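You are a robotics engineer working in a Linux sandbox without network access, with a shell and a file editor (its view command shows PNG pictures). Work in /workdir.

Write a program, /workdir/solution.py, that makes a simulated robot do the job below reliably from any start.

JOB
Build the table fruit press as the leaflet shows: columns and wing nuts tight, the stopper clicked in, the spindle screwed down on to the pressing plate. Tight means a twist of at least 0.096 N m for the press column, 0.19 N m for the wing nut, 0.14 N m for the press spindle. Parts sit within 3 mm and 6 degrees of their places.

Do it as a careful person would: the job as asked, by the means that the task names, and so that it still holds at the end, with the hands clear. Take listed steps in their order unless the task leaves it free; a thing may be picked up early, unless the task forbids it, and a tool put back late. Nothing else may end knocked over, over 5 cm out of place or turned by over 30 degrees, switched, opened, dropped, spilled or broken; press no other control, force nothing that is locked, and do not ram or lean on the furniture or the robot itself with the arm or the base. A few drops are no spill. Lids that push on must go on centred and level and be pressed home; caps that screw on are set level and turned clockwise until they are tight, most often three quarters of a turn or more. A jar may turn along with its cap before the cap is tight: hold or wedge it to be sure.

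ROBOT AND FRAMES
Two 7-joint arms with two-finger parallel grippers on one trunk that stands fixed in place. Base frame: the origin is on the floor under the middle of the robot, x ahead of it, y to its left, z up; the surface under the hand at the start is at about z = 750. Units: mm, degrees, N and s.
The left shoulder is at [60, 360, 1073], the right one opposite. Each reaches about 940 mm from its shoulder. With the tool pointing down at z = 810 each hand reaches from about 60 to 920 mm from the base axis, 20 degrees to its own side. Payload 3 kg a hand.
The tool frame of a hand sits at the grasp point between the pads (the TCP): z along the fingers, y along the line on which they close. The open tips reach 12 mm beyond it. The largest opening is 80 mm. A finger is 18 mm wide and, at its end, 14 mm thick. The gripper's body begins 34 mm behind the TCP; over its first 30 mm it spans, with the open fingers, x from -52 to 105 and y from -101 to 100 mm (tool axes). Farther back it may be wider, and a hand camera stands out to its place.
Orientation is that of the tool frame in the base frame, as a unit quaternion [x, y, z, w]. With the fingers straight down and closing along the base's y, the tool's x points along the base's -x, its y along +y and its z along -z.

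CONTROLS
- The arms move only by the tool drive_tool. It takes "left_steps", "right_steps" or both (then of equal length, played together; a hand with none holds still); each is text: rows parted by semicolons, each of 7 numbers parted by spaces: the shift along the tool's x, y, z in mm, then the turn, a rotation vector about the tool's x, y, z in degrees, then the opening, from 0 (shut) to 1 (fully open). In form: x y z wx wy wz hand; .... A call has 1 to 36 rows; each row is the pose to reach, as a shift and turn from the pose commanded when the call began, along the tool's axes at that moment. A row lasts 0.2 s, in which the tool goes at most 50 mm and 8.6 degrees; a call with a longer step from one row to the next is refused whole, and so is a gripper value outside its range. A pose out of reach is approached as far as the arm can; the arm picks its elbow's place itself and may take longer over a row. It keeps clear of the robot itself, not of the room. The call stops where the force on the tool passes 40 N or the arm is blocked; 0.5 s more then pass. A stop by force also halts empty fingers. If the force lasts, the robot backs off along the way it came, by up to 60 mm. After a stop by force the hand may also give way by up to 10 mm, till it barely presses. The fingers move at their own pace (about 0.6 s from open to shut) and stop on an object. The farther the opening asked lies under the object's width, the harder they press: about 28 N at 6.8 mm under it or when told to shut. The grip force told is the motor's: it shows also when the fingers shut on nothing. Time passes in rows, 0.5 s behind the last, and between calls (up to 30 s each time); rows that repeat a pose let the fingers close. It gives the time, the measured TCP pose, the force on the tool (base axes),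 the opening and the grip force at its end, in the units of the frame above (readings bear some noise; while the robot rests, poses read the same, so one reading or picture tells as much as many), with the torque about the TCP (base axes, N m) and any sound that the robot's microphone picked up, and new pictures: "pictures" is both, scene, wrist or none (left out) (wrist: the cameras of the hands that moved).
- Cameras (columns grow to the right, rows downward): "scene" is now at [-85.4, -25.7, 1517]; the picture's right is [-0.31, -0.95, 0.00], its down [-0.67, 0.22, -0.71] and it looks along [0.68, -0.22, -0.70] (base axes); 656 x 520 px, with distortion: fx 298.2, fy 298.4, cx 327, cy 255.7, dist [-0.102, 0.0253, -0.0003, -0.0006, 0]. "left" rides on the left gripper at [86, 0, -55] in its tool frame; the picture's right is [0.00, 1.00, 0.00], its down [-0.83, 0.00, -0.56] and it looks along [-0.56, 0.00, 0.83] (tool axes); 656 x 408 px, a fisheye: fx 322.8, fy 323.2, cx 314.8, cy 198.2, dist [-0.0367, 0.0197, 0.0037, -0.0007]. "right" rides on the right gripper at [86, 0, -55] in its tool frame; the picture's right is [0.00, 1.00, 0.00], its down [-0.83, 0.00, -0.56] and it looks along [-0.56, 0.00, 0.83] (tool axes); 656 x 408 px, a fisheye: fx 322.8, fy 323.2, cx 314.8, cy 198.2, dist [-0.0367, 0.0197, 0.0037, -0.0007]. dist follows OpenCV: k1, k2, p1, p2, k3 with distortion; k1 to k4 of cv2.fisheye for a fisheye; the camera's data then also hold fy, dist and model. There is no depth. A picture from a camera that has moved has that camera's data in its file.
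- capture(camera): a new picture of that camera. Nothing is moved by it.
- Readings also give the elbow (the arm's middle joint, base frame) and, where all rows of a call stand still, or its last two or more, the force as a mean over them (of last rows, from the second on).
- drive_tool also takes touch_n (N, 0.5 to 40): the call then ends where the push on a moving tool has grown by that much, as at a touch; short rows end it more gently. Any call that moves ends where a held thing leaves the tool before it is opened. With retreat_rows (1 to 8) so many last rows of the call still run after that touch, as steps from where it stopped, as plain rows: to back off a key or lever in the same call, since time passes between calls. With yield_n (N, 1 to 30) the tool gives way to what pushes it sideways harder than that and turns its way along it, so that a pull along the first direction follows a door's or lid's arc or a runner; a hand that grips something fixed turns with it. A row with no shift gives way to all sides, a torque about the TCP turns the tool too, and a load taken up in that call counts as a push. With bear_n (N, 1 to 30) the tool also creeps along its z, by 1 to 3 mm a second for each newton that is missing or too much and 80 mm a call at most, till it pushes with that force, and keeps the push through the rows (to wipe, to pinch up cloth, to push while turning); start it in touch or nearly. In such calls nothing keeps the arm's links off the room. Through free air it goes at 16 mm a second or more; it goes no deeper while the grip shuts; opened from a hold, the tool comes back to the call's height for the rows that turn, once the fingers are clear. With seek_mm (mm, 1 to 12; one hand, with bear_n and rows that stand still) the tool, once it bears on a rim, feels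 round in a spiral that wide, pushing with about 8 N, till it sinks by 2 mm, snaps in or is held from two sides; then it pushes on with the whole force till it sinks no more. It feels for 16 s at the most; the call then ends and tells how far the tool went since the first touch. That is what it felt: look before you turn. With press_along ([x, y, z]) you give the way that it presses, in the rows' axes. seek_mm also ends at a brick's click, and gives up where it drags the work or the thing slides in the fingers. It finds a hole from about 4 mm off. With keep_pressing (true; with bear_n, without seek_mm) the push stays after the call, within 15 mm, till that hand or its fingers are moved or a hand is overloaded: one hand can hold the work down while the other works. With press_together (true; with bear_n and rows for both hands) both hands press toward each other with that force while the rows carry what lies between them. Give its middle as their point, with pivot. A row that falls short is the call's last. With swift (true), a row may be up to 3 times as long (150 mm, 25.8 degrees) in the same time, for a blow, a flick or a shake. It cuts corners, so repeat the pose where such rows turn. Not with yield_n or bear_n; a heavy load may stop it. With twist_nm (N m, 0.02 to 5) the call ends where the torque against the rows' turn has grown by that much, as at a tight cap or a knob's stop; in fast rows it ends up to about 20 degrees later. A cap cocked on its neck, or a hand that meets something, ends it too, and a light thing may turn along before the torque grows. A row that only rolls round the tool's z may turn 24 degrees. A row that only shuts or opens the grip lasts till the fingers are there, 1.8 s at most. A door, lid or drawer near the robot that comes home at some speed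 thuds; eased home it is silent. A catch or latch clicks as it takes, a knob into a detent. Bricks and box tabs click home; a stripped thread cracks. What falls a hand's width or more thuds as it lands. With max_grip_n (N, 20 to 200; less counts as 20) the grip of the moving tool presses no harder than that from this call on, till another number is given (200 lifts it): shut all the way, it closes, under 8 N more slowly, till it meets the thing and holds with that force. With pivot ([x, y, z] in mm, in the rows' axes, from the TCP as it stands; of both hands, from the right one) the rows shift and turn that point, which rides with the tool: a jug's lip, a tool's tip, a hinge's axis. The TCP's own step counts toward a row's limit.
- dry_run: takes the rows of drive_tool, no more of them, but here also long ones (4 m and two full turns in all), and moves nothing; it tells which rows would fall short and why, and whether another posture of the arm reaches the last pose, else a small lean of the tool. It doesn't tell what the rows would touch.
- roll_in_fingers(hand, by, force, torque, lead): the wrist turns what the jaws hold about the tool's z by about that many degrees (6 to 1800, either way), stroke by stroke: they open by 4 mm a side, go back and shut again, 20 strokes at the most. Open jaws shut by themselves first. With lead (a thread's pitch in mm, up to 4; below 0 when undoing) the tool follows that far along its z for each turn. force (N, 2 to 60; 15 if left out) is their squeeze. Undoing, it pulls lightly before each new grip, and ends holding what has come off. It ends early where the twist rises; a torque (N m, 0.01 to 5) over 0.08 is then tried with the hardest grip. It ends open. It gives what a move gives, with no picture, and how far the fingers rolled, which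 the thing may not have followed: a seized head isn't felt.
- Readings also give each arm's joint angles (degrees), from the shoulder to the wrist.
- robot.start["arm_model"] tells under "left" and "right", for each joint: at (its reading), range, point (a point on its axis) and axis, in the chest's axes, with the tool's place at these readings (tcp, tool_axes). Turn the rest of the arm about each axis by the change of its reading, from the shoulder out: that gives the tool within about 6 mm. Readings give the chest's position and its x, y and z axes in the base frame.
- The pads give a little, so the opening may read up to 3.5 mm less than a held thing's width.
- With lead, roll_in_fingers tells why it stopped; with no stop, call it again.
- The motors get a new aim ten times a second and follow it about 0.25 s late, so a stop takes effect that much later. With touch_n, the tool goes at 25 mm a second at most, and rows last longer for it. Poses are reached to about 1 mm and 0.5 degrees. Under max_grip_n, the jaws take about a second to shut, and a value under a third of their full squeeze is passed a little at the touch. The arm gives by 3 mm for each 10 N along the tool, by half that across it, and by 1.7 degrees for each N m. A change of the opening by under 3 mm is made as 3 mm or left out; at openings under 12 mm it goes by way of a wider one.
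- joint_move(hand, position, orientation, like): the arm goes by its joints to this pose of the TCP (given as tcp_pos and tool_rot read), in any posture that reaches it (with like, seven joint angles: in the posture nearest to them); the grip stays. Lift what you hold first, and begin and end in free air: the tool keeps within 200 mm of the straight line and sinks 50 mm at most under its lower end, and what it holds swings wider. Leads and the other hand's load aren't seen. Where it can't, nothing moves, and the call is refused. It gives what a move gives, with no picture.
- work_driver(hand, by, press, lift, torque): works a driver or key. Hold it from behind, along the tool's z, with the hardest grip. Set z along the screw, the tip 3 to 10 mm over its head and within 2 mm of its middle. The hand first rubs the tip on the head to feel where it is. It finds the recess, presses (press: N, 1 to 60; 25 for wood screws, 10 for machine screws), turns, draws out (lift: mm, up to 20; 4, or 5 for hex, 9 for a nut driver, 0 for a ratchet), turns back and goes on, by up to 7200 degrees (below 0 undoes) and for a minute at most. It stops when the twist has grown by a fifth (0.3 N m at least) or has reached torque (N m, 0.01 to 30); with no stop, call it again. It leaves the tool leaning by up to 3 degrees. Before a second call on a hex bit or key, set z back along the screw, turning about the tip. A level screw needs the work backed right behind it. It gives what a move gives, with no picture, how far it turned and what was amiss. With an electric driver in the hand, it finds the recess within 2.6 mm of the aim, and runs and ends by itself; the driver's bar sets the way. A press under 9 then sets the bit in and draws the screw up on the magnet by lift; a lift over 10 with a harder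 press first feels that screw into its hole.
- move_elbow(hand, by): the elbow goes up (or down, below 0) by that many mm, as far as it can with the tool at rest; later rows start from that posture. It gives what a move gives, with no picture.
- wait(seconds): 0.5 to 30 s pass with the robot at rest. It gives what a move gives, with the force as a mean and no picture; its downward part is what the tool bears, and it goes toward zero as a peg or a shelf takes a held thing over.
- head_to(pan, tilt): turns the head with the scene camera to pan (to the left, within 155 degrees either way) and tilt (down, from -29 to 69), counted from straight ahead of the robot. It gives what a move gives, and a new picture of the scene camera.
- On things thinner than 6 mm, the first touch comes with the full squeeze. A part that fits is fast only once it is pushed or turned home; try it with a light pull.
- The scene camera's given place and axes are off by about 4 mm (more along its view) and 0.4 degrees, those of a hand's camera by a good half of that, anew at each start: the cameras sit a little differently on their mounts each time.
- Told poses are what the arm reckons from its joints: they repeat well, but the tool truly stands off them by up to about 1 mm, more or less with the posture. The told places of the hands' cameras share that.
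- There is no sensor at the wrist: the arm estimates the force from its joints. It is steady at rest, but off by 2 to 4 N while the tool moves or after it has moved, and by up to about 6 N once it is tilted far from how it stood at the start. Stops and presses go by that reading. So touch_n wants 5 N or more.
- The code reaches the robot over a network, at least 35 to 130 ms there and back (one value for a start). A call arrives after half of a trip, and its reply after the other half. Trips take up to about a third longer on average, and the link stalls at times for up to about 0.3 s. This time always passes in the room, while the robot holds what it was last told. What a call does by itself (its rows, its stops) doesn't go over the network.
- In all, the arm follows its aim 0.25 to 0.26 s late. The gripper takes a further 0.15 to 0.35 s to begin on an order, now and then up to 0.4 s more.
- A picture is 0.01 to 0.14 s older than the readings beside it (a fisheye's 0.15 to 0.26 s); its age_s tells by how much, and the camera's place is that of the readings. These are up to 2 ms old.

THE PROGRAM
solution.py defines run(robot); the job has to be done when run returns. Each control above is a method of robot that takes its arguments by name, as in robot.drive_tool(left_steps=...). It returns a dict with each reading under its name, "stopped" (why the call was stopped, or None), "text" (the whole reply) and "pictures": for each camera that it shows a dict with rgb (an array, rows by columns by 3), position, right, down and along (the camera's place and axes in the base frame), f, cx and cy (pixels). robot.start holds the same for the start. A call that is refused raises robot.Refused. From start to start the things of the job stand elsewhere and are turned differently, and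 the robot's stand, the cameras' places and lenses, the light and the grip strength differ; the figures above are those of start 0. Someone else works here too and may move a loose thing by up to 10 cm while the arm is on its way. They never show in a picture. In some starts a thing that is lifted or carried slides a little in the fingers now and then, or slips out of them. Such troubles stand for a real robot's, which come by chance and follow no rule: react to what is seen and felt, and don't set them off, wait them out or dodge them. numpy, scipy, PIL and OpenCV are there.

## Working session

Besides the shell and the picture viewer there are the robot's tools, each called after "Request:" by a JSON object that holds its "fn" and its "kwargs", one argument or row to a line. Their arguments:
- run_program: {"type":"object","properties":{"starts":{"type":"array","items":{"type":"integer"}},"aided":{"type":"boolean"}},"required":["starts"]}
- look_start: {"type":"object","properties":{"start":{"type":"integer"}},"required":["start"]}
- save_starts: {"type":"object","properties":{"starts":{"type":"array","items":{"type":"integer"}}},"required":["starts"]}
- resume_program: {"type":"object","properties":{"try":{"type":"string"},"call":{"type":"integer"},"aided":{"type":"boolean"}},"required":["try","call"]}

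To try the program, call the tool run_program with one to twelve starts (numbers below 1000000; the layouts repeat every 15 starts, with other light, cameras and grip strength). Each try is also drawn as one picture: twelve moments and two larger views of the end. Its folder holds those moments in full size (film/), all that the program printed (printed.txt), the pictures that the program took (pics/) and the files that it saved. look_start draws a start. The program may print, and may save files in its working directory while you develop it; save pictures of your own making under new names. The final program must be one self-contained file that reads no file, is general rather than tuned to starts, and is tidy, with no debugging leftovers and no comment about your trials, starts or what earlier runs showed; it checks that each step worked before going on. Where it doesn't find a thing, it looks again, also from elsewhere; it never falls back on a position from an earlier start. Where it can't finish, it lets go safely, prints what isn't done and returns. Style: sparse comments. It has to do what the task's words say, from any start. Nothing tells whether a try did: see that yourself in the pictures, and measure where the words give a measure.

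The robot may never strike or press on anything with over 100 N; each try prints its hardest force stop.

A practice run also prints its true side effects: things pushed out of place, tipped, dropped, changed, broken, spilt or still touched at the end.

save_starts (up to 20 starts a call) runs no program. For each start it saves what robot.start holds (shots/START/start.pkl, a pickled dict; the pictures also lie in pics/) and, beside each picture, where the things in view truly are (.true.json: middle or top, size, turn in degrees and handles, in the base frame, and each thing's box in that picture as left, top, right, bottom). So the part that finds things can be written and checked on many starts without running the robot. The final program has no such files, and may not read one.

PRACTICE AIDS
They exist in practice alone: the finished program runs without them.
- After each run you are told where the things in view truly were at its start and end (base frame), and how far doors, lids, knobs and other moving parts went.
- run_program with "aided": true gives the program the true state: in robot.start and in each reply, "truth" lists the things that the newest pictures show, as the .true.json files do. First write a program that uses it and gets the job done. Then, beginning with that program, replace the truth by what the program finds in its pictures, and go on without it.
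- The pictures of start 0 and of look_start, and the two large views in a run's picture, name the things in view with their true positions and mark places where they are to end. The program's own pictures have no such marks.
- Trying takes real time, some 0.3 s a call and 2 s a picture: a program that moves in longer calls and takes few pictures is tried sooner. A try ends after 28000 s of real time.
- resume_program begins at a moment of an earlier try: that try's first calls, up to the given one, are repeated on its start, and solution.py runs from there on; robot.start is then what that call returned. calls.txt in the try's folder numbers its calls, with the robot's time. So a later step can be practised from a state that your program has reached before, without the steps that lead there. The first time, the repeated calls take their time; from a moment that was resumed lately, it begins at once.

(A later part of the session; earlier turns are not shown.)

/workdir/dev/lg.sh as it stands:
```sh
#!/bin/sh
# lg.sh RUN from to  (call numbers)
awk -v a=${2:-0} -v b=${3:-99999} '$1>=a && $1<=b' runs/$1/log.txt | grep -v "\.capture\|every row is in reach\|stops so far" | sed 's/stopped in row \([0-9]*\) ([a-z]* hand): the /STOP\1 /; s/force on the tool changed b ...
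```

```bash
cd /workdir; n=$(grep "PRINT slat: it does not go" runs/030_start408/log.txt | awk '{print $1}'); W=125 sh dev/lg.sh 030_start408 $((n-112)) $((n+40)) | grep "LEG\|see_load SLAT\|enter [TF]\|PRINT\|inspect\|close_in\|fit:pick\|still"; n=$(grep "PRINT bar: it does not" runs/030_start408/log.txt | awk '{print $1}');  W=135 sh dev/lg.sh 030_start408 $((n-32)) $((n+260)) | grep -v "fit:see_load\|travel/go.*g[78][0-9]\|look/travel\|park/go\| > \|free_hand\|real " | sed 's/ q \[[^]]*\]//' | head -64
```

```text
 388 516.2 < enter True left -0.9
 391 518.9 EV81 inspect SLAT 0.27 [669.7 -129.2 786.4] t0.4 y38 d[0 0.1 1 ] r[-0.1 -0.4 2 ] 
 392 518.9 LEG right c2.3 [607.4 28.1 846.1] L30 Y90 -> seat[646.1 -205.7 866 ] L30 Y18 grip[0 1.5 80.6] w8.4 short0
 395 521.9 EV82 fit:pick SLAT 0.00 [607.2 26.5 765.5] t0.2 y0 d[-0.2 -0.1 0 ] r[0.1 -0.2 0.2] 
 395 521.9 still True
 402 530.8 EV83 see_load SLAT 0.09 [633.8 -209.6 880.4] t7.7 y-72 d[-9.7 -3.2 0.7] r[-2.3 7.1 0 ] 
 404 532.3 EV85 see_load SLAT 0.09 [654.3 -202.7 881.1] t7.5 y-72 d[0 0 0] r[0 0 0] 
 406 533.9 EV87 see_load SLAT 0.09 [632.5 -209.4 881.8] t9.0 y-72 d[-11.6 -3.8 0.9] r[-2.8 8.5 0 ] 
 429 557.2 < enter False left 13.6
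 431 558.4 EV89 see_load SLAT 0.04 [647.7 -205.2 811.9] t4.6 y-72 d[-5.8 -1.9 -0.7] r[-1.4 4.3 0 ] 
 433 559.8 EV91 see_load SLAT 0.04 [642.9 -206.9 811.9] t1.7 y-72 d[-7.7 -2.6 -0.2] r[-1.9 5.7 0 ] 
 458 582.9 < enter False left 13.0
 460 584.1 EV93 see_load SLAT 0.02 [628.7 -210.5 812.7] t10.3 y-72 d[-21.3 -6.8 0.8] r[-5 15.7 0 ] 
 462 585.6 EV95 see_load SLAT 0.02 [658.6 -201.2 814 ] t10.5 y-72 d[-7.5 -2.5 -1.9] r[-1.9 5.7 0 ] 
 464 587.2 EV97 see_load SLAT 0.02 [641.5 -207.6 814 ] t3.0 y-72 d[-11.6 -3.8 -0.3] r[-2.8 8.5 0 ] 
 493 614.1 < enter False left 11.8
 494 615.2 PRINT slat: it does not go in
 497 620.0 EV99 see_load SLAT 0.09 [608.9 84.6 790.1] t9.0 y0 d[0 0 0] r[0 0 0] 
 499 621.6 EV101 see_load SLAT 0.09 [606.6 72.9 790.1] t0.4 y0 d[0 0 0] r[0 0 0] 
 502 625.2 < enter False left -3.2
 504 626.6 EV103 see_load SLAT 0.04 [605.6 50.8 793.2] t17.8 y0 d[0 -24.1 3.7] r[-18 0 0] 
 506 628.4 EV105 see_load SLAT 0.04 [607.1 70.1 793.8] t3.0 y0 d[0.1 -28.2 -3.8] r[-21 -0.1 0.1] 
 508 629.7 EV107 see_load SLAT 0.04 [608.2 67.7 791.8] t4.6 y0 d[-0.1 -34.1 -7.4] r[-25.5 0.1 0 ] 
 512 634.6 < enter True left 5.1
 517 639.6 LEG right c0.9 [606.7 74.1 849.4] L15 Y90 -> seat[670.1 -187.1 869.3] L15 Y54 grip[0 0.8 83.9] w8.4 short3
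 520 641.5 EV109 fit:pick SLAT 0.00 [607.4 74.4 765.5] t1.9 y1 d[0.7 1.1 0 ] r[-1.5 -1.2 1.3] 
 520 641.5 still False
 520 641.5 PRINT slat: it is no longer where it was
 528 647.9 EV110 close_in SLAT 0.48 [595.3 -83.4 980.7] t131.7 y137 
 534 660.3 EV111 close_in SLAT 0.32 [606 12.6 790.5] t90.0 y179 
 712 914.6 .r transfer/put n1 [629.2 -159 971.8] L0 Y60 g27.5 F [0 0 -2] T-0.03 
 713 916.4 .r transfer/put n6 [629.5 -159.3 898.4] L0 Y60 g27.5 F [0 0 -3] T0.01 
 714 916.4 EV147 see_load PLATE 0.09 [629.9 -159.5 811.7] t0.3 y60 d[0 0 0] r[0 0 0] 
 715 917.4 .r enter/align n1 [629.5 -159.1 891.5] L0 Y60 g27.5 F [-2 -1 -3] T0.18 
 716 918.2 .r enter/align n1 [628.7 -158 891.5] L0 Y60 g27.5 F [-2 -2 -3] T0.09 
 717 920.1 .r enter/feel n6 [629 -157.5 872.1] L0 Y60 g27.5 F [0 0 -1] T0.05 STOP6 touch
 717 920.1 < enter True left -0.0
 718 921.5 .r let_go/fingers n2 [629 -157.4 872.1] L0 Y60 g39.4 F [0 0 -1] T0.05 
 719 922.8 .r let_go/back_off n4 [628.6 -157.7 907 ] L0 Y60 g39.4 F [0 0 -3] T-0.02 
 720 922.8 EV149 inspect PLATE 0.35 [628.5 -158.2 785.5] t1.0 y60 d[-0.6 0.3 0 ] r[-1 0.1 0.4] 
 720 922.8 < confirm True 
 721 922.8 LEG right c3.2 [779.5 -233.4 787.5] L0 Y90 -> seat[628.9 -230.5 910.4] L0 Y90 grip[0 -72 16] w30.0 short0
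 723 926.7 .r travel/go n10 [779.7 -234.1 822.2] L0 Y90 g42.6 F [0 0 -3] T0.24 
 724 926.7 EV150 fit:pick BAR 0.00 [779.7 -160.3 771.5] t1.4 y0 d[0.2 1.1 0 ] r[1.3 -0.3 -0.1] 
 724 926.7 still True
 725 927.6 .r pick/lower_round n1 [779.2 -232.2 810.4] L1 Y90 g42.6 F [-2 -1 -2] T-0.16 
 726 929.4 .r lower_round/feel n6 [779.7 -233.5 784.7] L1 Y90 g42.6 F [-1 1 -2] T0.02 
 727 930.7 .r pick/shut n2 [779.8 -233.4 785 ] L1 Y90 g29.8 F [-1 1 -2] T0.06 
 728 931.7 .r transfer/pick n2 [779.7 -233.1 808.9] L1 Y90 g29.8 F [-1 0 -6] T0.17 
 730 935.0 .r travel/go n13 [629.2 -231.2 949.9] L0 Y90 g29.8 F [-1 0 -4] T0.09 
 731 935.0 EV151 see_load BAR 0.09 [629.4 -158.4 934.8] t0.1 y0 d[0 0 0] r[0 0 0] 
 732 936.0 .r enter/align n1 [629.8 -231.6 942.9] L0 Y90 g29.8 F [-1 2 -5] T-0.13 
 733 937.3 .r enter/feel n9 [630.1 -231.5 938.1] L0 Y91 g29.8 F [-2 -2 -3] T-0.01 STOP3 touch
 734 943.0 .r enter/bear n4 [629.5 -233.9 914.6] L7 Y91 g29.8 F [-2 0 -2] T-0.14 stopped in row 4 (right 
 735 944.1 .r enter/feel n5 [629.7 -233.9 914.6] L7 Y91 g29.8 F [-2 0 -4] T-0.07 STOP3 touch
 735 944.1 < enter True left 14.2
 736 945.5 .r let_go/fingers n2 [629.8 -233.8 914.8] L7 Y91 g41.9 F [-2 0 -2] T-0.08 
 737 946.9 .r let_go/back_off n4 [629.3 -238.5 949.2] L7 Y91 g41.9 F [-1 1 -2] T0.01 
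 738 946.9 EV153 inspect BAR 0.20 [629.8 -158.8 900.1] t8.4 y0 d[0.5 0 5.7] r[0 -8.4 -0.2] 
 744 952.0 EV154 inspect BAR 0.30 [628.5 -158.2 909.4] t10.5 y1 d[-0.7 0.6 15 ] r[7.4 -7.4 0.4] 
 744 952.0 < confirm False 
 744 952.0 PRINT bar: it does not sit right
 752 959.1 EV155 close_in BAR 0.42 [628.6 -158.1 909.2] t10.7 y0 
 758 988.6 EV156 close_in BAR 0.40 [628.3 -158.2 909.5] t10.3 y1 
 759 988.6 LEG right c0.2 [626.4 -160 925.2] L7 Y91 -> seat[629.3 -158.4 910.4] L8 Y91 grip[0 0.4 16 ] w30.0 short0
 761 1021.6 .r travel/go n11 [622.3 -159.8 959.7] L7 Y90 g41.9 F [-1 0 -2] T-0.12 
 762 1021.6 EV157 fit:pick BAR 0.00 [628.2 -158.2 909.5] t10.3 y1 d[-0.1 0 0 ] r[0 0 -0] 
 762 1021.6 still True
 763 1022.6 .r pick/lower_round n1 [623.1 -160 948.9] L7 Y90 g41.9 F [-2 1 -1] T-0.10 
 764 1024.3 .r lower_round/feel n6 [627 -160.3 925.7] L7 Y90 g41.9 F [-2 0 -0] T-0.10 
 765 1025.7 .r pick/shut n2 [626.8 -159.9 925.9] L7 Y90 g30.1 F [-2 -1 -2] T-0.14 
 766 1026.7 .r transfer/pick n2 [625.2 -160.8 935.7] L6 Y91 g30.1 F [3 1 -28] T0.47 
 768 1027.7 .r travel/go n8 [626.3 -160.6 1007 ] L7 Y91 g17.0 F [0 0 -2] T-0.10 STOP3 held thing left th
 768 1027.7 PRINT bar: it left the fingers
 776 1034.7 EV158 close_in BAR 0.38 [629.3 -159 893.8] t0.1 y0 
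 782 1072.8 EV159 close_in BAR 0.37 [629.5 -159.2 894.1] t1.1 y0 
 820 1129.9 EV160 find BAR 0.17 [655.9 250.6 780.8] t96.3 y119 
 826 1151.6 EV161 close_in BAR 0.23 [630.4 259.5 773.3] t72.1 y-89 
 832 1179.8 EV162 close_in BAR 0.15 [628.5 87.1 796.6] t126.9 y-4 
 833 1179.8 EV163 inspect BAR 0.00 [629.3 -158.8 894.1] t0.0 y0 d[-0.3 0.5 0 ] r[0 1.1 0 ] 
 841 1211.3 EV164 inspect BAR 0.36 [629.3 -158.9 893.9] t0.5 y0 d[-0.2 0.3 -0.2] r[-0.4 1.3 -0.1] 
 841 1211.3 < confirm True 
 847 1217.5 EV165 close_in NUT 0.39 [507.9 -237 761.5] t0.0 y157 
 848 1217.5 LEG right c7.3 R [507.5 -238.1 778.8] L23 Y67 -> spot[789 -267.8 778.7] L23 Y120 grip[0 1.1 17.3] w38.4 short0
 850 1223.3 .r travel/go n11 [502.4 -250.9 810.3] L22 Y67 g49.9 F [-2 0 -2] T-0.19 
 851 1223.3 EV166 fit:pick NUT 0.00 [507.8 -237.1 761.5] t0.0 y157 d[-0.2 0 0 ] r[0 0 -0.1] 
 851 1223.3 still True
 852 1224.2 .r pick/lower_round n1 [504 -246.5 801.2] L22 Y67 g49.9 F [-3 0 -2] T-0.05 
 853 1226.0 .r lower_round/feel n6 [507.6 -238 778.2] L22 Y67 g49.9 F [-2 2 -1] T-0.09 
 854 1229.9 .r pick/shut n17 [507.5 -237.9 778.1] L22 Y66 g38.7 F [-1 1 -2] T-0.06 
 855 1230.9 .r transfer/pick n2 [507.2 -238.4 803.2] L22 Y66 g38.7 F [-3 0 -5] T-0.40 
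 857 1235.5 .r travel/go n19 [789 -268.6 787.8] L22 Y120 g38.7 F [-1 1 -2] T-0.01 
 858 1235.5 EV167 see_load NUT 0.09 [788.6 -267.8 771.2] t0.2 y-150 d[0 0 0] r[0 0 0] 
 859 1236.4 .r put/enter n1 [788.4 -267.5 783.8] L22 Y120 g38.7 F [-1 2 -2] T-0.02 
```

```bash
cd /workdir; for d in runs/01[5-9]* runs/02* runs/030*; do [ -f $d/log.txt ] && grep -B3 "PRINT.*left the fingers" $d/log.txt | grep "left the tool\|g0\.[0-9] \|PRINT" | sed 's/ q \[.*stopped in row/ row/; s/ q \[.*//; s/(.*//; s/  */ /g; s/F \[[^]]*\] T[-0-9.]*//' | tr '\n' ' ' | sed "s/fingers /fingers\n/g" | sed "s|^|$(basename $d) |" | cut -c1-150; done | tail -40; grep -h "< enter True" runs/026*/log.txt runs/030*/log.txt | awk '$NF>3.3 {print $NF}' | tr '\n' ' '
```

```text
015_start37  115 151.6 .r travel/go n11 [ 617.9 -232.1 978.6] L1 Y48 g0.0  row 5   115 151.6 PRINT column: it left the fingers
015_start37  540 823.6 .l travel/go n19 [688.9 148.5 956.7] L0 Y-122 g0.0  row 6   540 823.6 PRINT hoop: it left the fingers
015_start37  582 872.4 .r travel/go n19 [ 711.4 -383.9 1026.7] L0 Y48 g0.0  row 7   582 872.4 PRINT plate: it left the fingers
015_start42  607 932.2 .r travel/go n17 [ 769.6 -246.5 1029. ] L0 Y52 g0.0  row 7   607 932.2 PRINT plate: it left the fingers
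015_start42  653 1016.2 .r transfer/pick n2 [ 753.9 -454.2 807.6] L62 Y-88 g0.0  row 2   653 1016.2 PRINT plate: it left the fingers
016_start56  72 100.3 .r travel/go n24 [ 572.8 -554.9 896. ] L7 Y18 g0.0  row 7   72 100.3 PRINT stopper: it left the fingers
016_start58  261 387.0 .l transfer/pick n2 [601.1 269.4 873. ] L16 Y-89 g0.0  row 2   261 387.0 PRINT slat: it left the fingers
016_start58  528 773.1 .l travel/go n16 [ 519.8 -286.9 812.5] L49 Y-144 g0.0  row 4   528 773.1 PRINT nut: it left the fingers
016_start58  633 957.7 .r transfer/pick n2 [ 845.3 -170. 801.3] L26 Y53 g0.0  row 2   633 957.7 PRINT spindle: it left the fingers
018_start180  438 590.3 .l transfer/pick n2 [710.5 172.5 802.4] L2 Y-42 g0.0  row 2   438 590.3 PRINT hoop: it left the fingers
019_start195  72 107.3 .r travel/go n18 [ 503.1 -628. 897.2] L3 Y56 g0.0  row 11   72 107.3 PRINT stopper: it left the fingers
019_start209  170 280.2 .r travel/go n14 [ 590.2 -428.4 973.2] L1 Y30 g0.0  row 3   170 280.2 PRINT column: it left the fingers
019_start215  274 381.4 .r travel/go n15 [663.9 78.4 972.8] L0 Y80 g0.0  row 7   274 381.4 PRINT slat: it left the fingers
019_start215  744 1142.4 .r travel/go n24 [ 676.3 -615.9 922.4] L34 Y30 g0.0  row 18   744 1142.4 PRINT spindle: it left the fingers
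026_start302  147 198.5 .r travel/go n18 [ 681.4 -294. 1042.2] L0 Y61 g0.0  row 6   147 198.5 PRINT column: it left the fingers
026_start302  188 245.1 .r travel/go n20 [ 581.7 -254. 978.1] L0 Y50 g0.0  row 9   188 245.1 PRINT column: it left the fingers
026_start303  95 127.0 .r travel/go n18 [ 542. -395.9 920.7] L11 Y17 g0.0  row 8   95 127.0 PRINT stopper: it left the fingers
026_start305  545 797.9 .r pick/shut n17 [ 567.3 -377.7 768.2] L20 Y-5 g37.8  row 11   546 799.4 .r transfer/pick n2 [ 567.5 -378.1 791.9] L20 Y-5 g0.
026_start305  569 881.6 .r transfer/pick n2 [ 572. -379.6 796.2] L22 Y-13 g0.0  row 2   569 881.6 PRINT nut: it left the fingers
026_start307  71 105.7 .r travel/go n14 [ 505.2 -551.2 773.4] L4 Y14 g28.3  row 14   71 105.7 PRINT nut: it left the fingers
026_start309  608 838.3 .r travel/go n20 [ 754.3 -516.3 912. ] L34 Y89 g0.0  row 3   608 838.3 PRINT spindle: it left the fingers
026_start313  364 471.2 .r travel/go n15 [ 601.6 179.2 1026.6] L7 Y89 g0.0  row 5   364 471.2 PRINT slat: it left the fingers
028_start335  76 155.3 .r travel/go n18 [ 571.8 -383.3 889.5] L8 Y-6 g0.0  row 4   76 155.3 PRINT nut: it left the fingers
028_start380  76 134.3 .r travel/go n18 [ 571.6 -385.1 891. ] L7 Y-5 g0.0  row 4   76 134.3 PRINT nut: it left the fingers
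030_start400  330 477.9 .l travel/go n16 [607.2 127.3 879.7] L7 Y-90 g0.0  row 1   330 477.9 PRINT slat: it left the fingers
030_start400  655 1046.0 .r travel/go n16 [ 618.3 -362.2 871.6] L1 Y45 g0.0  row 1   655 1046.0 PRINT spindle: it left the fingers
030_start403  352 469.0 .l travel/go n17 [657.1 222.3 981.3] L8 Y-91 g0.0  row 3   352 469.0 PRINT slat: it left the fingers
030_start408  213 319.6 .l travel/go n17 [553.7 183.7 971.3] L0 Y-88 g0.0  row 5   213 319.6 PRINT slat: it left the fingers
030_start408  768 1027.7 .r travel/go n8 [ 626.3 -160.6 1007. ] L7 Y91 g17.0  row 3   768 1027.7 PRINT bar: it left the fingers
030_start425  680 1062.9 .r travel/go n27 [ 808.4 -478.5 915.5] L23 Y34 g0.0  row 18   680 1062.9 PRINT spindle: it left the fingers
4.2 3.7 7.0 3.6 5.3 5.1 14.2 
```

```bash
cd /workdir; cat src/40_plan.py | sed -n 1,260p; cat dev/ed.py
```

```text
# ---------------------------------------------------------------- planning

Grasp = collections.namedtuple('Grasp', 'pose opening width short cost rough')
Goal = collections.namedtuple('Goal', 'host local depth cost')
Leg = collections.namedtuple('Leg', 'cost arm grasp source goal')
BACK = frame(-35 * Z)


def skin(low, high, step):
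    """Points on the faces of a box."""
    lines = [np.linspace(a, b, int(np.ceil((b - a) / step)) + 1) for a, b in zip(low, high)]
    points = np.stack(np.meshgrid(*lines), -1).reshape(-1, 3)
    return points[(np.isclose(points, low) | np.isclose(points, high)).any(1)]


BODY = np.concatenate([skin(piece.min(0), piece.max(0), 17) for piece in PALM.pieces + CAMERA.pieces])
TIP = np.concatenate([skin((-9, 0, -7), (9, 14, 12), 6.4)] + [
    skin((-10, inner, z), (10, outer, z), 10) for z, inner, outer in ((-13, 2, 18), (-19, 4, 22), (-25, 5, 26), (-32, 8, 26))])
FACE = skin((-7, 0, -4.5), (7, 0, 10.5), 1.3)
BOWL = np.array([turn(Z, a) @ turn(Y, lean) @ -Z for lean, step in ((0, 360), (30, 60), (58, 36), (85, 30))
                 for a in range(0, 360, step)])


def tips(gap):
    return carry(np.array(fingers(gap)), TIP).reshape(-1, 3)


def meets(shape, points, margin=0):
    points = points[((points > shape.points.min(0) - 2) & (points < shape.points.max(0) + 2)).all(1)]
    return ((shape.planes[..., :3] @ points.T + shape.planes[..., 3:]).max(1) < margin).any()


def holds(shape, grasp):
    """Whether both pads meet the part, and nothing else of the hand does."""
    coming = np.concatenate([np.r_[tips(grasp.opening), BODY] - back * Z for back in (0, 12, 24)])
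    pads = [carry(grasp.pose @ finger, FACE) for finger in fingers(grasp.width - 4)]
    return (all(meets(shape, pad) for pad in pads) and not meets(shape, carry(grasp.pose, coming), 1.5)
            and not meets(shape, carry(grasp.pose, tips(grasp.width + 1.5))))


@functools.lru_cache(12)
def grasps(kind, down):
    """The ways to take a part that rests with this direction of it downward, as tool poses in its frame; the best first."""
    found, down, lying = [], unit(np.array(down)), abs(down[2]) < 0.9
    for grip, sign, skew in itertools.product(kind.grips, (1, -1), (0, -8, 8, -16, 16)):
        y = sign * (grip.axis if grip.axis is not None else unit(np.cross(Z, down)) if lying else Y)
        if abs(dot(y, down)) < np.sin(np.radians(grip.level)):
            y = turn(down, skew) @ unit(y - dot(y, down) * down)
        elif skew:
            continue
        below = unit(down - dot(down, y) * y)
        low = (kind.shape.points @ down).max() - grip.point @ down < 35
        for pitch in np.arange(-180, 180, 7.5):
            z = turn(y, pitch) @ (unit(y[2] * y - Z) if abs(y[2]) < 0.5 else below)
            if dot(z, down) < np.cos(np.radians(grip.lean)) or abs(dot(y, down)) > 0.65:
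                continue
            for short, spare in itertools.product((0, 2, 4, 6, 7.5, 9) if low or lying else (0, 3), (12, 7)):
                pose = frame(grip.point - short * below - 3 * z, np.array([np.cross(y, z), y, z]).T)
                cost = grip.cost + 0.1 * short + (short / 7) ** 4 + 0.8 * (spare < 12) + abs(skew) / 6
                rough = grip.rough or bool(kind.thread and (pitch or short))
                found.append(Grasp(pose, grip.width + spare, grip.width, short, cost, rough))
    return sorted((grasp for grasp in found if holds(kind.shape, grasp)), key=lambda grasp: grasp.cost)


def crowding(balls, relief, widen):
    """How far an arm's links have to rise to be clear."""
    return relief.rise(balls[..., None, :] + GIRTH[:, None, None] * BOWL, widen).max(-1)


def strain(arm, tools, relief, lift=0):
    """What tool poses cost the arm: infinite where it can't take them, also when lifted or drawn back."""
    far, bend, roll, balls = arm.posture(tools)
    raised = tools.copy()
    raised[:, 2, 3] += lift
    far = np.maximum(far, arm.posture(raised)[0])
    cost = (np.degrees(np.arccos(np.clip(-tools[:, 2, 2], -1, 1))) / 35) ** 2 + abs(roll) / 900
    for value, easy, scale, most in ((far, 690, 22, 716), (bend, 5, 18, 34), (abs(roll), 135, 16, 158)):
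        cost += np.where(value < most, (np.maximum(value - easy, 0) / scale) ** 2, np.inf)
    for pose, price in arm.shunned:
        alike = (tools[:, :3, :3] * pose[:3, :3]).sum((1, 2)) > 2.9
        cost += price * alike * (norm(tools[:, :3, 3] - pose[:3, 3], axis=1) < 45)
    for back, widen, margin, price in ((0, 12, 10, np.inf), (35, 12, 10, np.inf), (10, 35, 25, 1.5)):
        live = np.flatnonzero(np.isfinite(cost))
        drawn = balls[live] - back * tools[live, None, :3, 2]
        near = relief.rise(drawn, 92) > -82
        cost[live[near]] += np.where(crowding(drawn[near], relief, widen) > -margin, price, 0)
    return cost


def passes(arm, joints, goals, relief):
    """How many of the goals an arm gets to from these joint angles, within their ranges and clear of things."""
    start, (low, high) = arm.chain(joints)[0], arm.model['range'].T
    for count, goal in enumerate(goals):
        for joints, balls in arm.follow(joints, arm.steps(start, [goal], 25, 6) + [goal]):
            if min(*joints - low, *high - joints) < 1 or crowding(balls, relief, 12) > -5:
                return count
        start = goal
    return len(goals)


def charge(cost, tools, relief, checks):
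    """Adds to the cost of each pose at which points of the hand come too near to things."""
    for points, widen, margin, price in checks:
        live = np.flatnonzero(np.isfinite(cost))
        for some in np.array_split(live, len(live) * len(points) // 100000 + 1):
            cost[some] += np.where(relief.rise(carry(tools[some], points), widen) > -margin, price, 0)
    return cost


def sight(relief, targets, tools):
    """Whether the way from each target to the hand's camera is free."""
    way = carry(tools, LENS[None, :3, 3]) - targets[:, None]
    return relief.rise(targets[:, None] + way * np.linspace(0.08, 0.8, 19)[:, None]) < 0


def prices(arm, options, poses, wanted, relief, lift):
    """The cost of holding a part with each grasp at each pose, for the wanted pairs."""
    table = np.full((len(options), len(poses)), np.inf)
    hands, lift = np.array([option.pose for option in options]), np.broadcast_to(lift, len(poses))
    wanted = wanted & (hands[:, :3, 2] @ -poses[:, 2, :3].T > np.cos(np.radians(MOST_LEAN)))
    sizes = np.array([(option.opening, option.width) for option in options])
    for opening, width in np.unique(sizes, axis=0):
        rows, columns = np.nonzero(wanted & (sizes == (opening, width)).all(1)[:, None])
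        near = np.r_[tips(opening), tips(width)[::3]]
        checks = ((BODY[::11], 9, 5, np.inf), (near[::9], 2, 1, np.inf), (near, 2, 1, np.inf), (BODY, 9, 5, np.inf),
                  (carry(BACK, near[::3]), 5, 1, np.inf), (carry(BACK, BODY), 9, 5, np.inf),
                  (near[::2], 5, 1, 0.6), (BODY[::3], 18, 12, 0.6))
        for first in range(0, len(rows), 5000):
            row, column = rows[first:first + 5000], columns[first:first + 5000]
            tools = poses[column] @ hands[row]
            cost = charge(strain(arm, tools, relief, lift[column]), tools, relief, checks)
            table[row, column] = cost + 0.4 * ~sight(relief, poses[column, :3, 3] + 25 * Z, moved_up(tools, 25))
    return table


def moved_up(poses, by):
    return frame(by * Z) @ poses


def legs(arms, kind, sources, goals, here, there):
    """For each of the poses in which a part may rest, the cheapest way to one of the goals, or None."""
    every = grasps(kind, tuple(downward(sources[0]).round(3))) if goals else []
    best, least = [None] * len(sources), np.full(len(sources), 1e6)
    sources, targets = np.array(sources), np.array([goal.host.pose @ goal.local for goal in goals])
    final, onward = np.array([goal.host.shape is BASE for goal in goals]), np.array([goal.cost for goal in goals])
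    for first, arm in itertools.product(range(0, len(every), 200), arms):
        options, lift = every[first:first + 200], np.where(final, 90, 30)
        allowed = ~np.outer([option.rough for option in options], final)
        take = np.add.outer([option.cost for option in options], norm(sources[:, :3, 3] - arm.pose[:3, 3], axis=1) / 1200)
        if len(sources) < 50:
            take += prices(arm, options, sources, allowed.any(1)[:, None] & (take + onward.min() < least), here, 30)
            leave = onward + prices(arm, options, targets, allowed & (onward < (least - take).max(1)[:, None]), there, lift)
        else:
            leave = onward + prices(arm, options, targets, allowed, there, lift)
            take += prices(arm, options, sources, take + leave.min(1)[:, None] < least, here, 30)
        total = take + leave.min(1)[:, None]
        for source, option in enumerate(total.argmin(0)):
            if total[option, source] < least[source]:
                least[source] = total[option, source]
                best[source] = Leg(least[source], arm, options[option], sources[source], goals[leave[option].argmin()])
    return best


def takings(part):
    """The poses in which a part may be gripped as if it stood so, each with a cost."""
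    if part.kind.rounded:
        return [(spun(part.pose, Z, a), 0) for a in range(0, 360, 15)]
    if part.shape is SLAT:
        flipped = spun(part.pose, X if abs(part.pose[2, 0]) > 0.7 else Y, 180, SLAT.middle)
        return [(pose, 0) for pose in (part.pose, flipped) if pose[2, 2] > -0.25]
    skews = (0, -4, 4, -8, 8, -11, 11, -14, 14) if part.shape is BAR else (0,)
    return [(spun(part.pose, Y, a, (0, 0, 13)), abs(a) / 4) for a in skews]


def on_one_wing(part):
    return part.shape is NUT and abs(part.pose[2, 2]) < 0.3 and abs(part.pose[2, 0]) < 0.6


def places(kind, host, holes, others):
    """Goals at those of the seats or stands that are empty."""
    step = 15 if kind.rounded or kind.thread else 180
    return [Goal(host, spun(local, Z, a), depth, 0) for local, depth in holes for a in range(0, 360, step)
            if all(norm((host.pose @ local - thing.pose)[:3, 3]) > 15 for thing in others if thing.shape is kind.shape)]


def stands(kind, board, things):
    """Goals at those stands that no part is in the way of."""
    loose = Relief([thing for thing in things if isinstance(thing, Part)])
    return [goal for goal in places(kind, board, kind.stands, things)
            if not loose.height(carry(board.pose @ goal.local, kind.shape.points[::7]), 5).any()]


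def spots(kind, rest, board, relief, near):
    """Goals on bare, flat ground."""
    shape, found = kind.shape, []
    cloud = np.concatenate([scale * (shape.points[::len(shape.points) // 70 + 1] - shape.middle) for scale in (1, 0.6, 0.2)])
    centres = grid(np.arange(-122, 160, 35), np.arange(-490, 491, 35))
    for yaw in range(0, 360, 30):
        rot = turn(Z, yaw) @ rest
        points = carry(board.pose, centres[:, None] + cloud @ rot.T)
        top = relief.height(points, 12).max(1)
        flat = (top - relief.height(points, -6).min(1) < 0.7) & (abs(top - board.pose[2, 3] + 6) < 7)
        costs = norm((points.mean(1) - near)[:, :2], axis=1) / 400
        costs += sum(0.5 * (relief.height(points, widen).max(1) > top + 13) for widen in (22, 40))
        costs += sum(0.8 * (relief.height(points, -margin).min(1) == 0) for margin in (60, 105, 150))
        for centre, level, cost in zip(centres[flat], top[flat] - board.pose[2, 3], costs[flat]):
            pose = at_height(frame(centre - rot @ shape.middle, rot), level - (shape.points @ rot[2]).min())
            found.append(Goal(board, pose, 0, cost))
    return found


def leaning(kind, goals, down):
    """The goals, and the same with the part let go while it still leans towards how it rested before."""
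    found = list(goals)
    if goals and not goals[0].depth:
        first = goals[0].local
        way, points = between(downward(first), down), kind.shape.points
        for angle in {min(most, norm(way)) for most in (12, 24, 34)}:
            if angle > 1:
                lean = spun(np.eye(4), unit(way), -angle, kind.shape.middle)
                rise = frame((carry(first, points)[:, 2].min() - carry(first @ lean, points)[:, 2].min()) * Z)
                found += [goal._replace(local=rise @ goal.local @ lean, cost=goal.cost + (angle / 19) ** 2) for goal in goals]
    return found


def route(arms, part, base, board, now, later, direct=True, away_from=None):
    """The first leg of the cheapest way to a seat, by way of stands or bare ground if need be.

    The things stand as in `now` for that leg and as in `later` for those after it.
    """
    def apart(stop):
        points = carry(board.pose @ stop.local, kind.shape.points[::5])
        return ((away_from is None or norm((points - away_from)[:, :2], axis=1).min() > 115)
                and (not stop.depth or norm((board.pose @ stop.local)[:2, 3] - part.middle[:2]) > 8))

    sources, extras = zip(*takings(part))
    kind, down = part.kind, downward(sources[0])
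    here, there, both = Relief(now), Relief(later), Relief(now + later)
    rests = [LEVEL] if kind.shape in (HOOP, PLATE, BAR, NUT) else []
    lying = [nearest_rest(kind, rest, down) for rest, _ in kind.rests if abs(rest[2, 2]) < 0.9 and (not rests or down[2] > -0.7)]
    rests += sorted(lying, key=lambda rot: rot[2] @ down)[:1]
    stations = [functools.partial(stands, kind, board, now + later)] * bool(kind.stands) + [
        functools.partial(spots, kind, nearest_rest(kind, rest, down), board, both, part.middle) for rest in rests]
    onward = places(kind, base, kind.seats, later)
    goals, best = onward if direct else [], None
    for relays, station in enumerate([list] + stations):
        stops = station()
        if stops:
            ways = legs(arms, kind, [board.pose @ stop.local for stop in stops], onward, there, there)
            stops = [stop._replace(cost=stop.cost + way.cost + 3) for stop, way in zip(stops, ways) if way]
            stops.sort(key=lambda stop: stop.cost)
            goals = leaning(kind, list(filter(apart, stops))[:700], down)
            onward = onward + leaning(kind, stops[:700], down)
        for leg, extra in zip(legs(arms, kind, sources, goals, here, here), extras):
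            too_loose = leg and leg.goal.host is base and extra > 1
            if leg and not too_loose and (not best or leg.cost + extra < best.cost):
                best = leg._replace(cost=leg.cost + extra)
        if best and best.cost < 10 + 2.5 * relays:
import re
def sub(f, old, new, count=1):
    s=open(f).read(); assert s.count(old)>=1, (f, old[:60]); assert count==0 or s.count(old)==count, (f, s.count(old), old[:60])
    open(f,'w').write(s.replace(old,new))
def between(f, a, b, new):
    s=open(f).read(); i=s.index(a); j=s.index(b,i+1) if b else len(s)
    open(f,'w').write(s[:i]+new+s[j:])
M,S,V,W,P,J=['/workdir/src/%s.py'%n for n in ('10_motion','20_shapes','30_vision','35_world','40_plan','50_job')]
```

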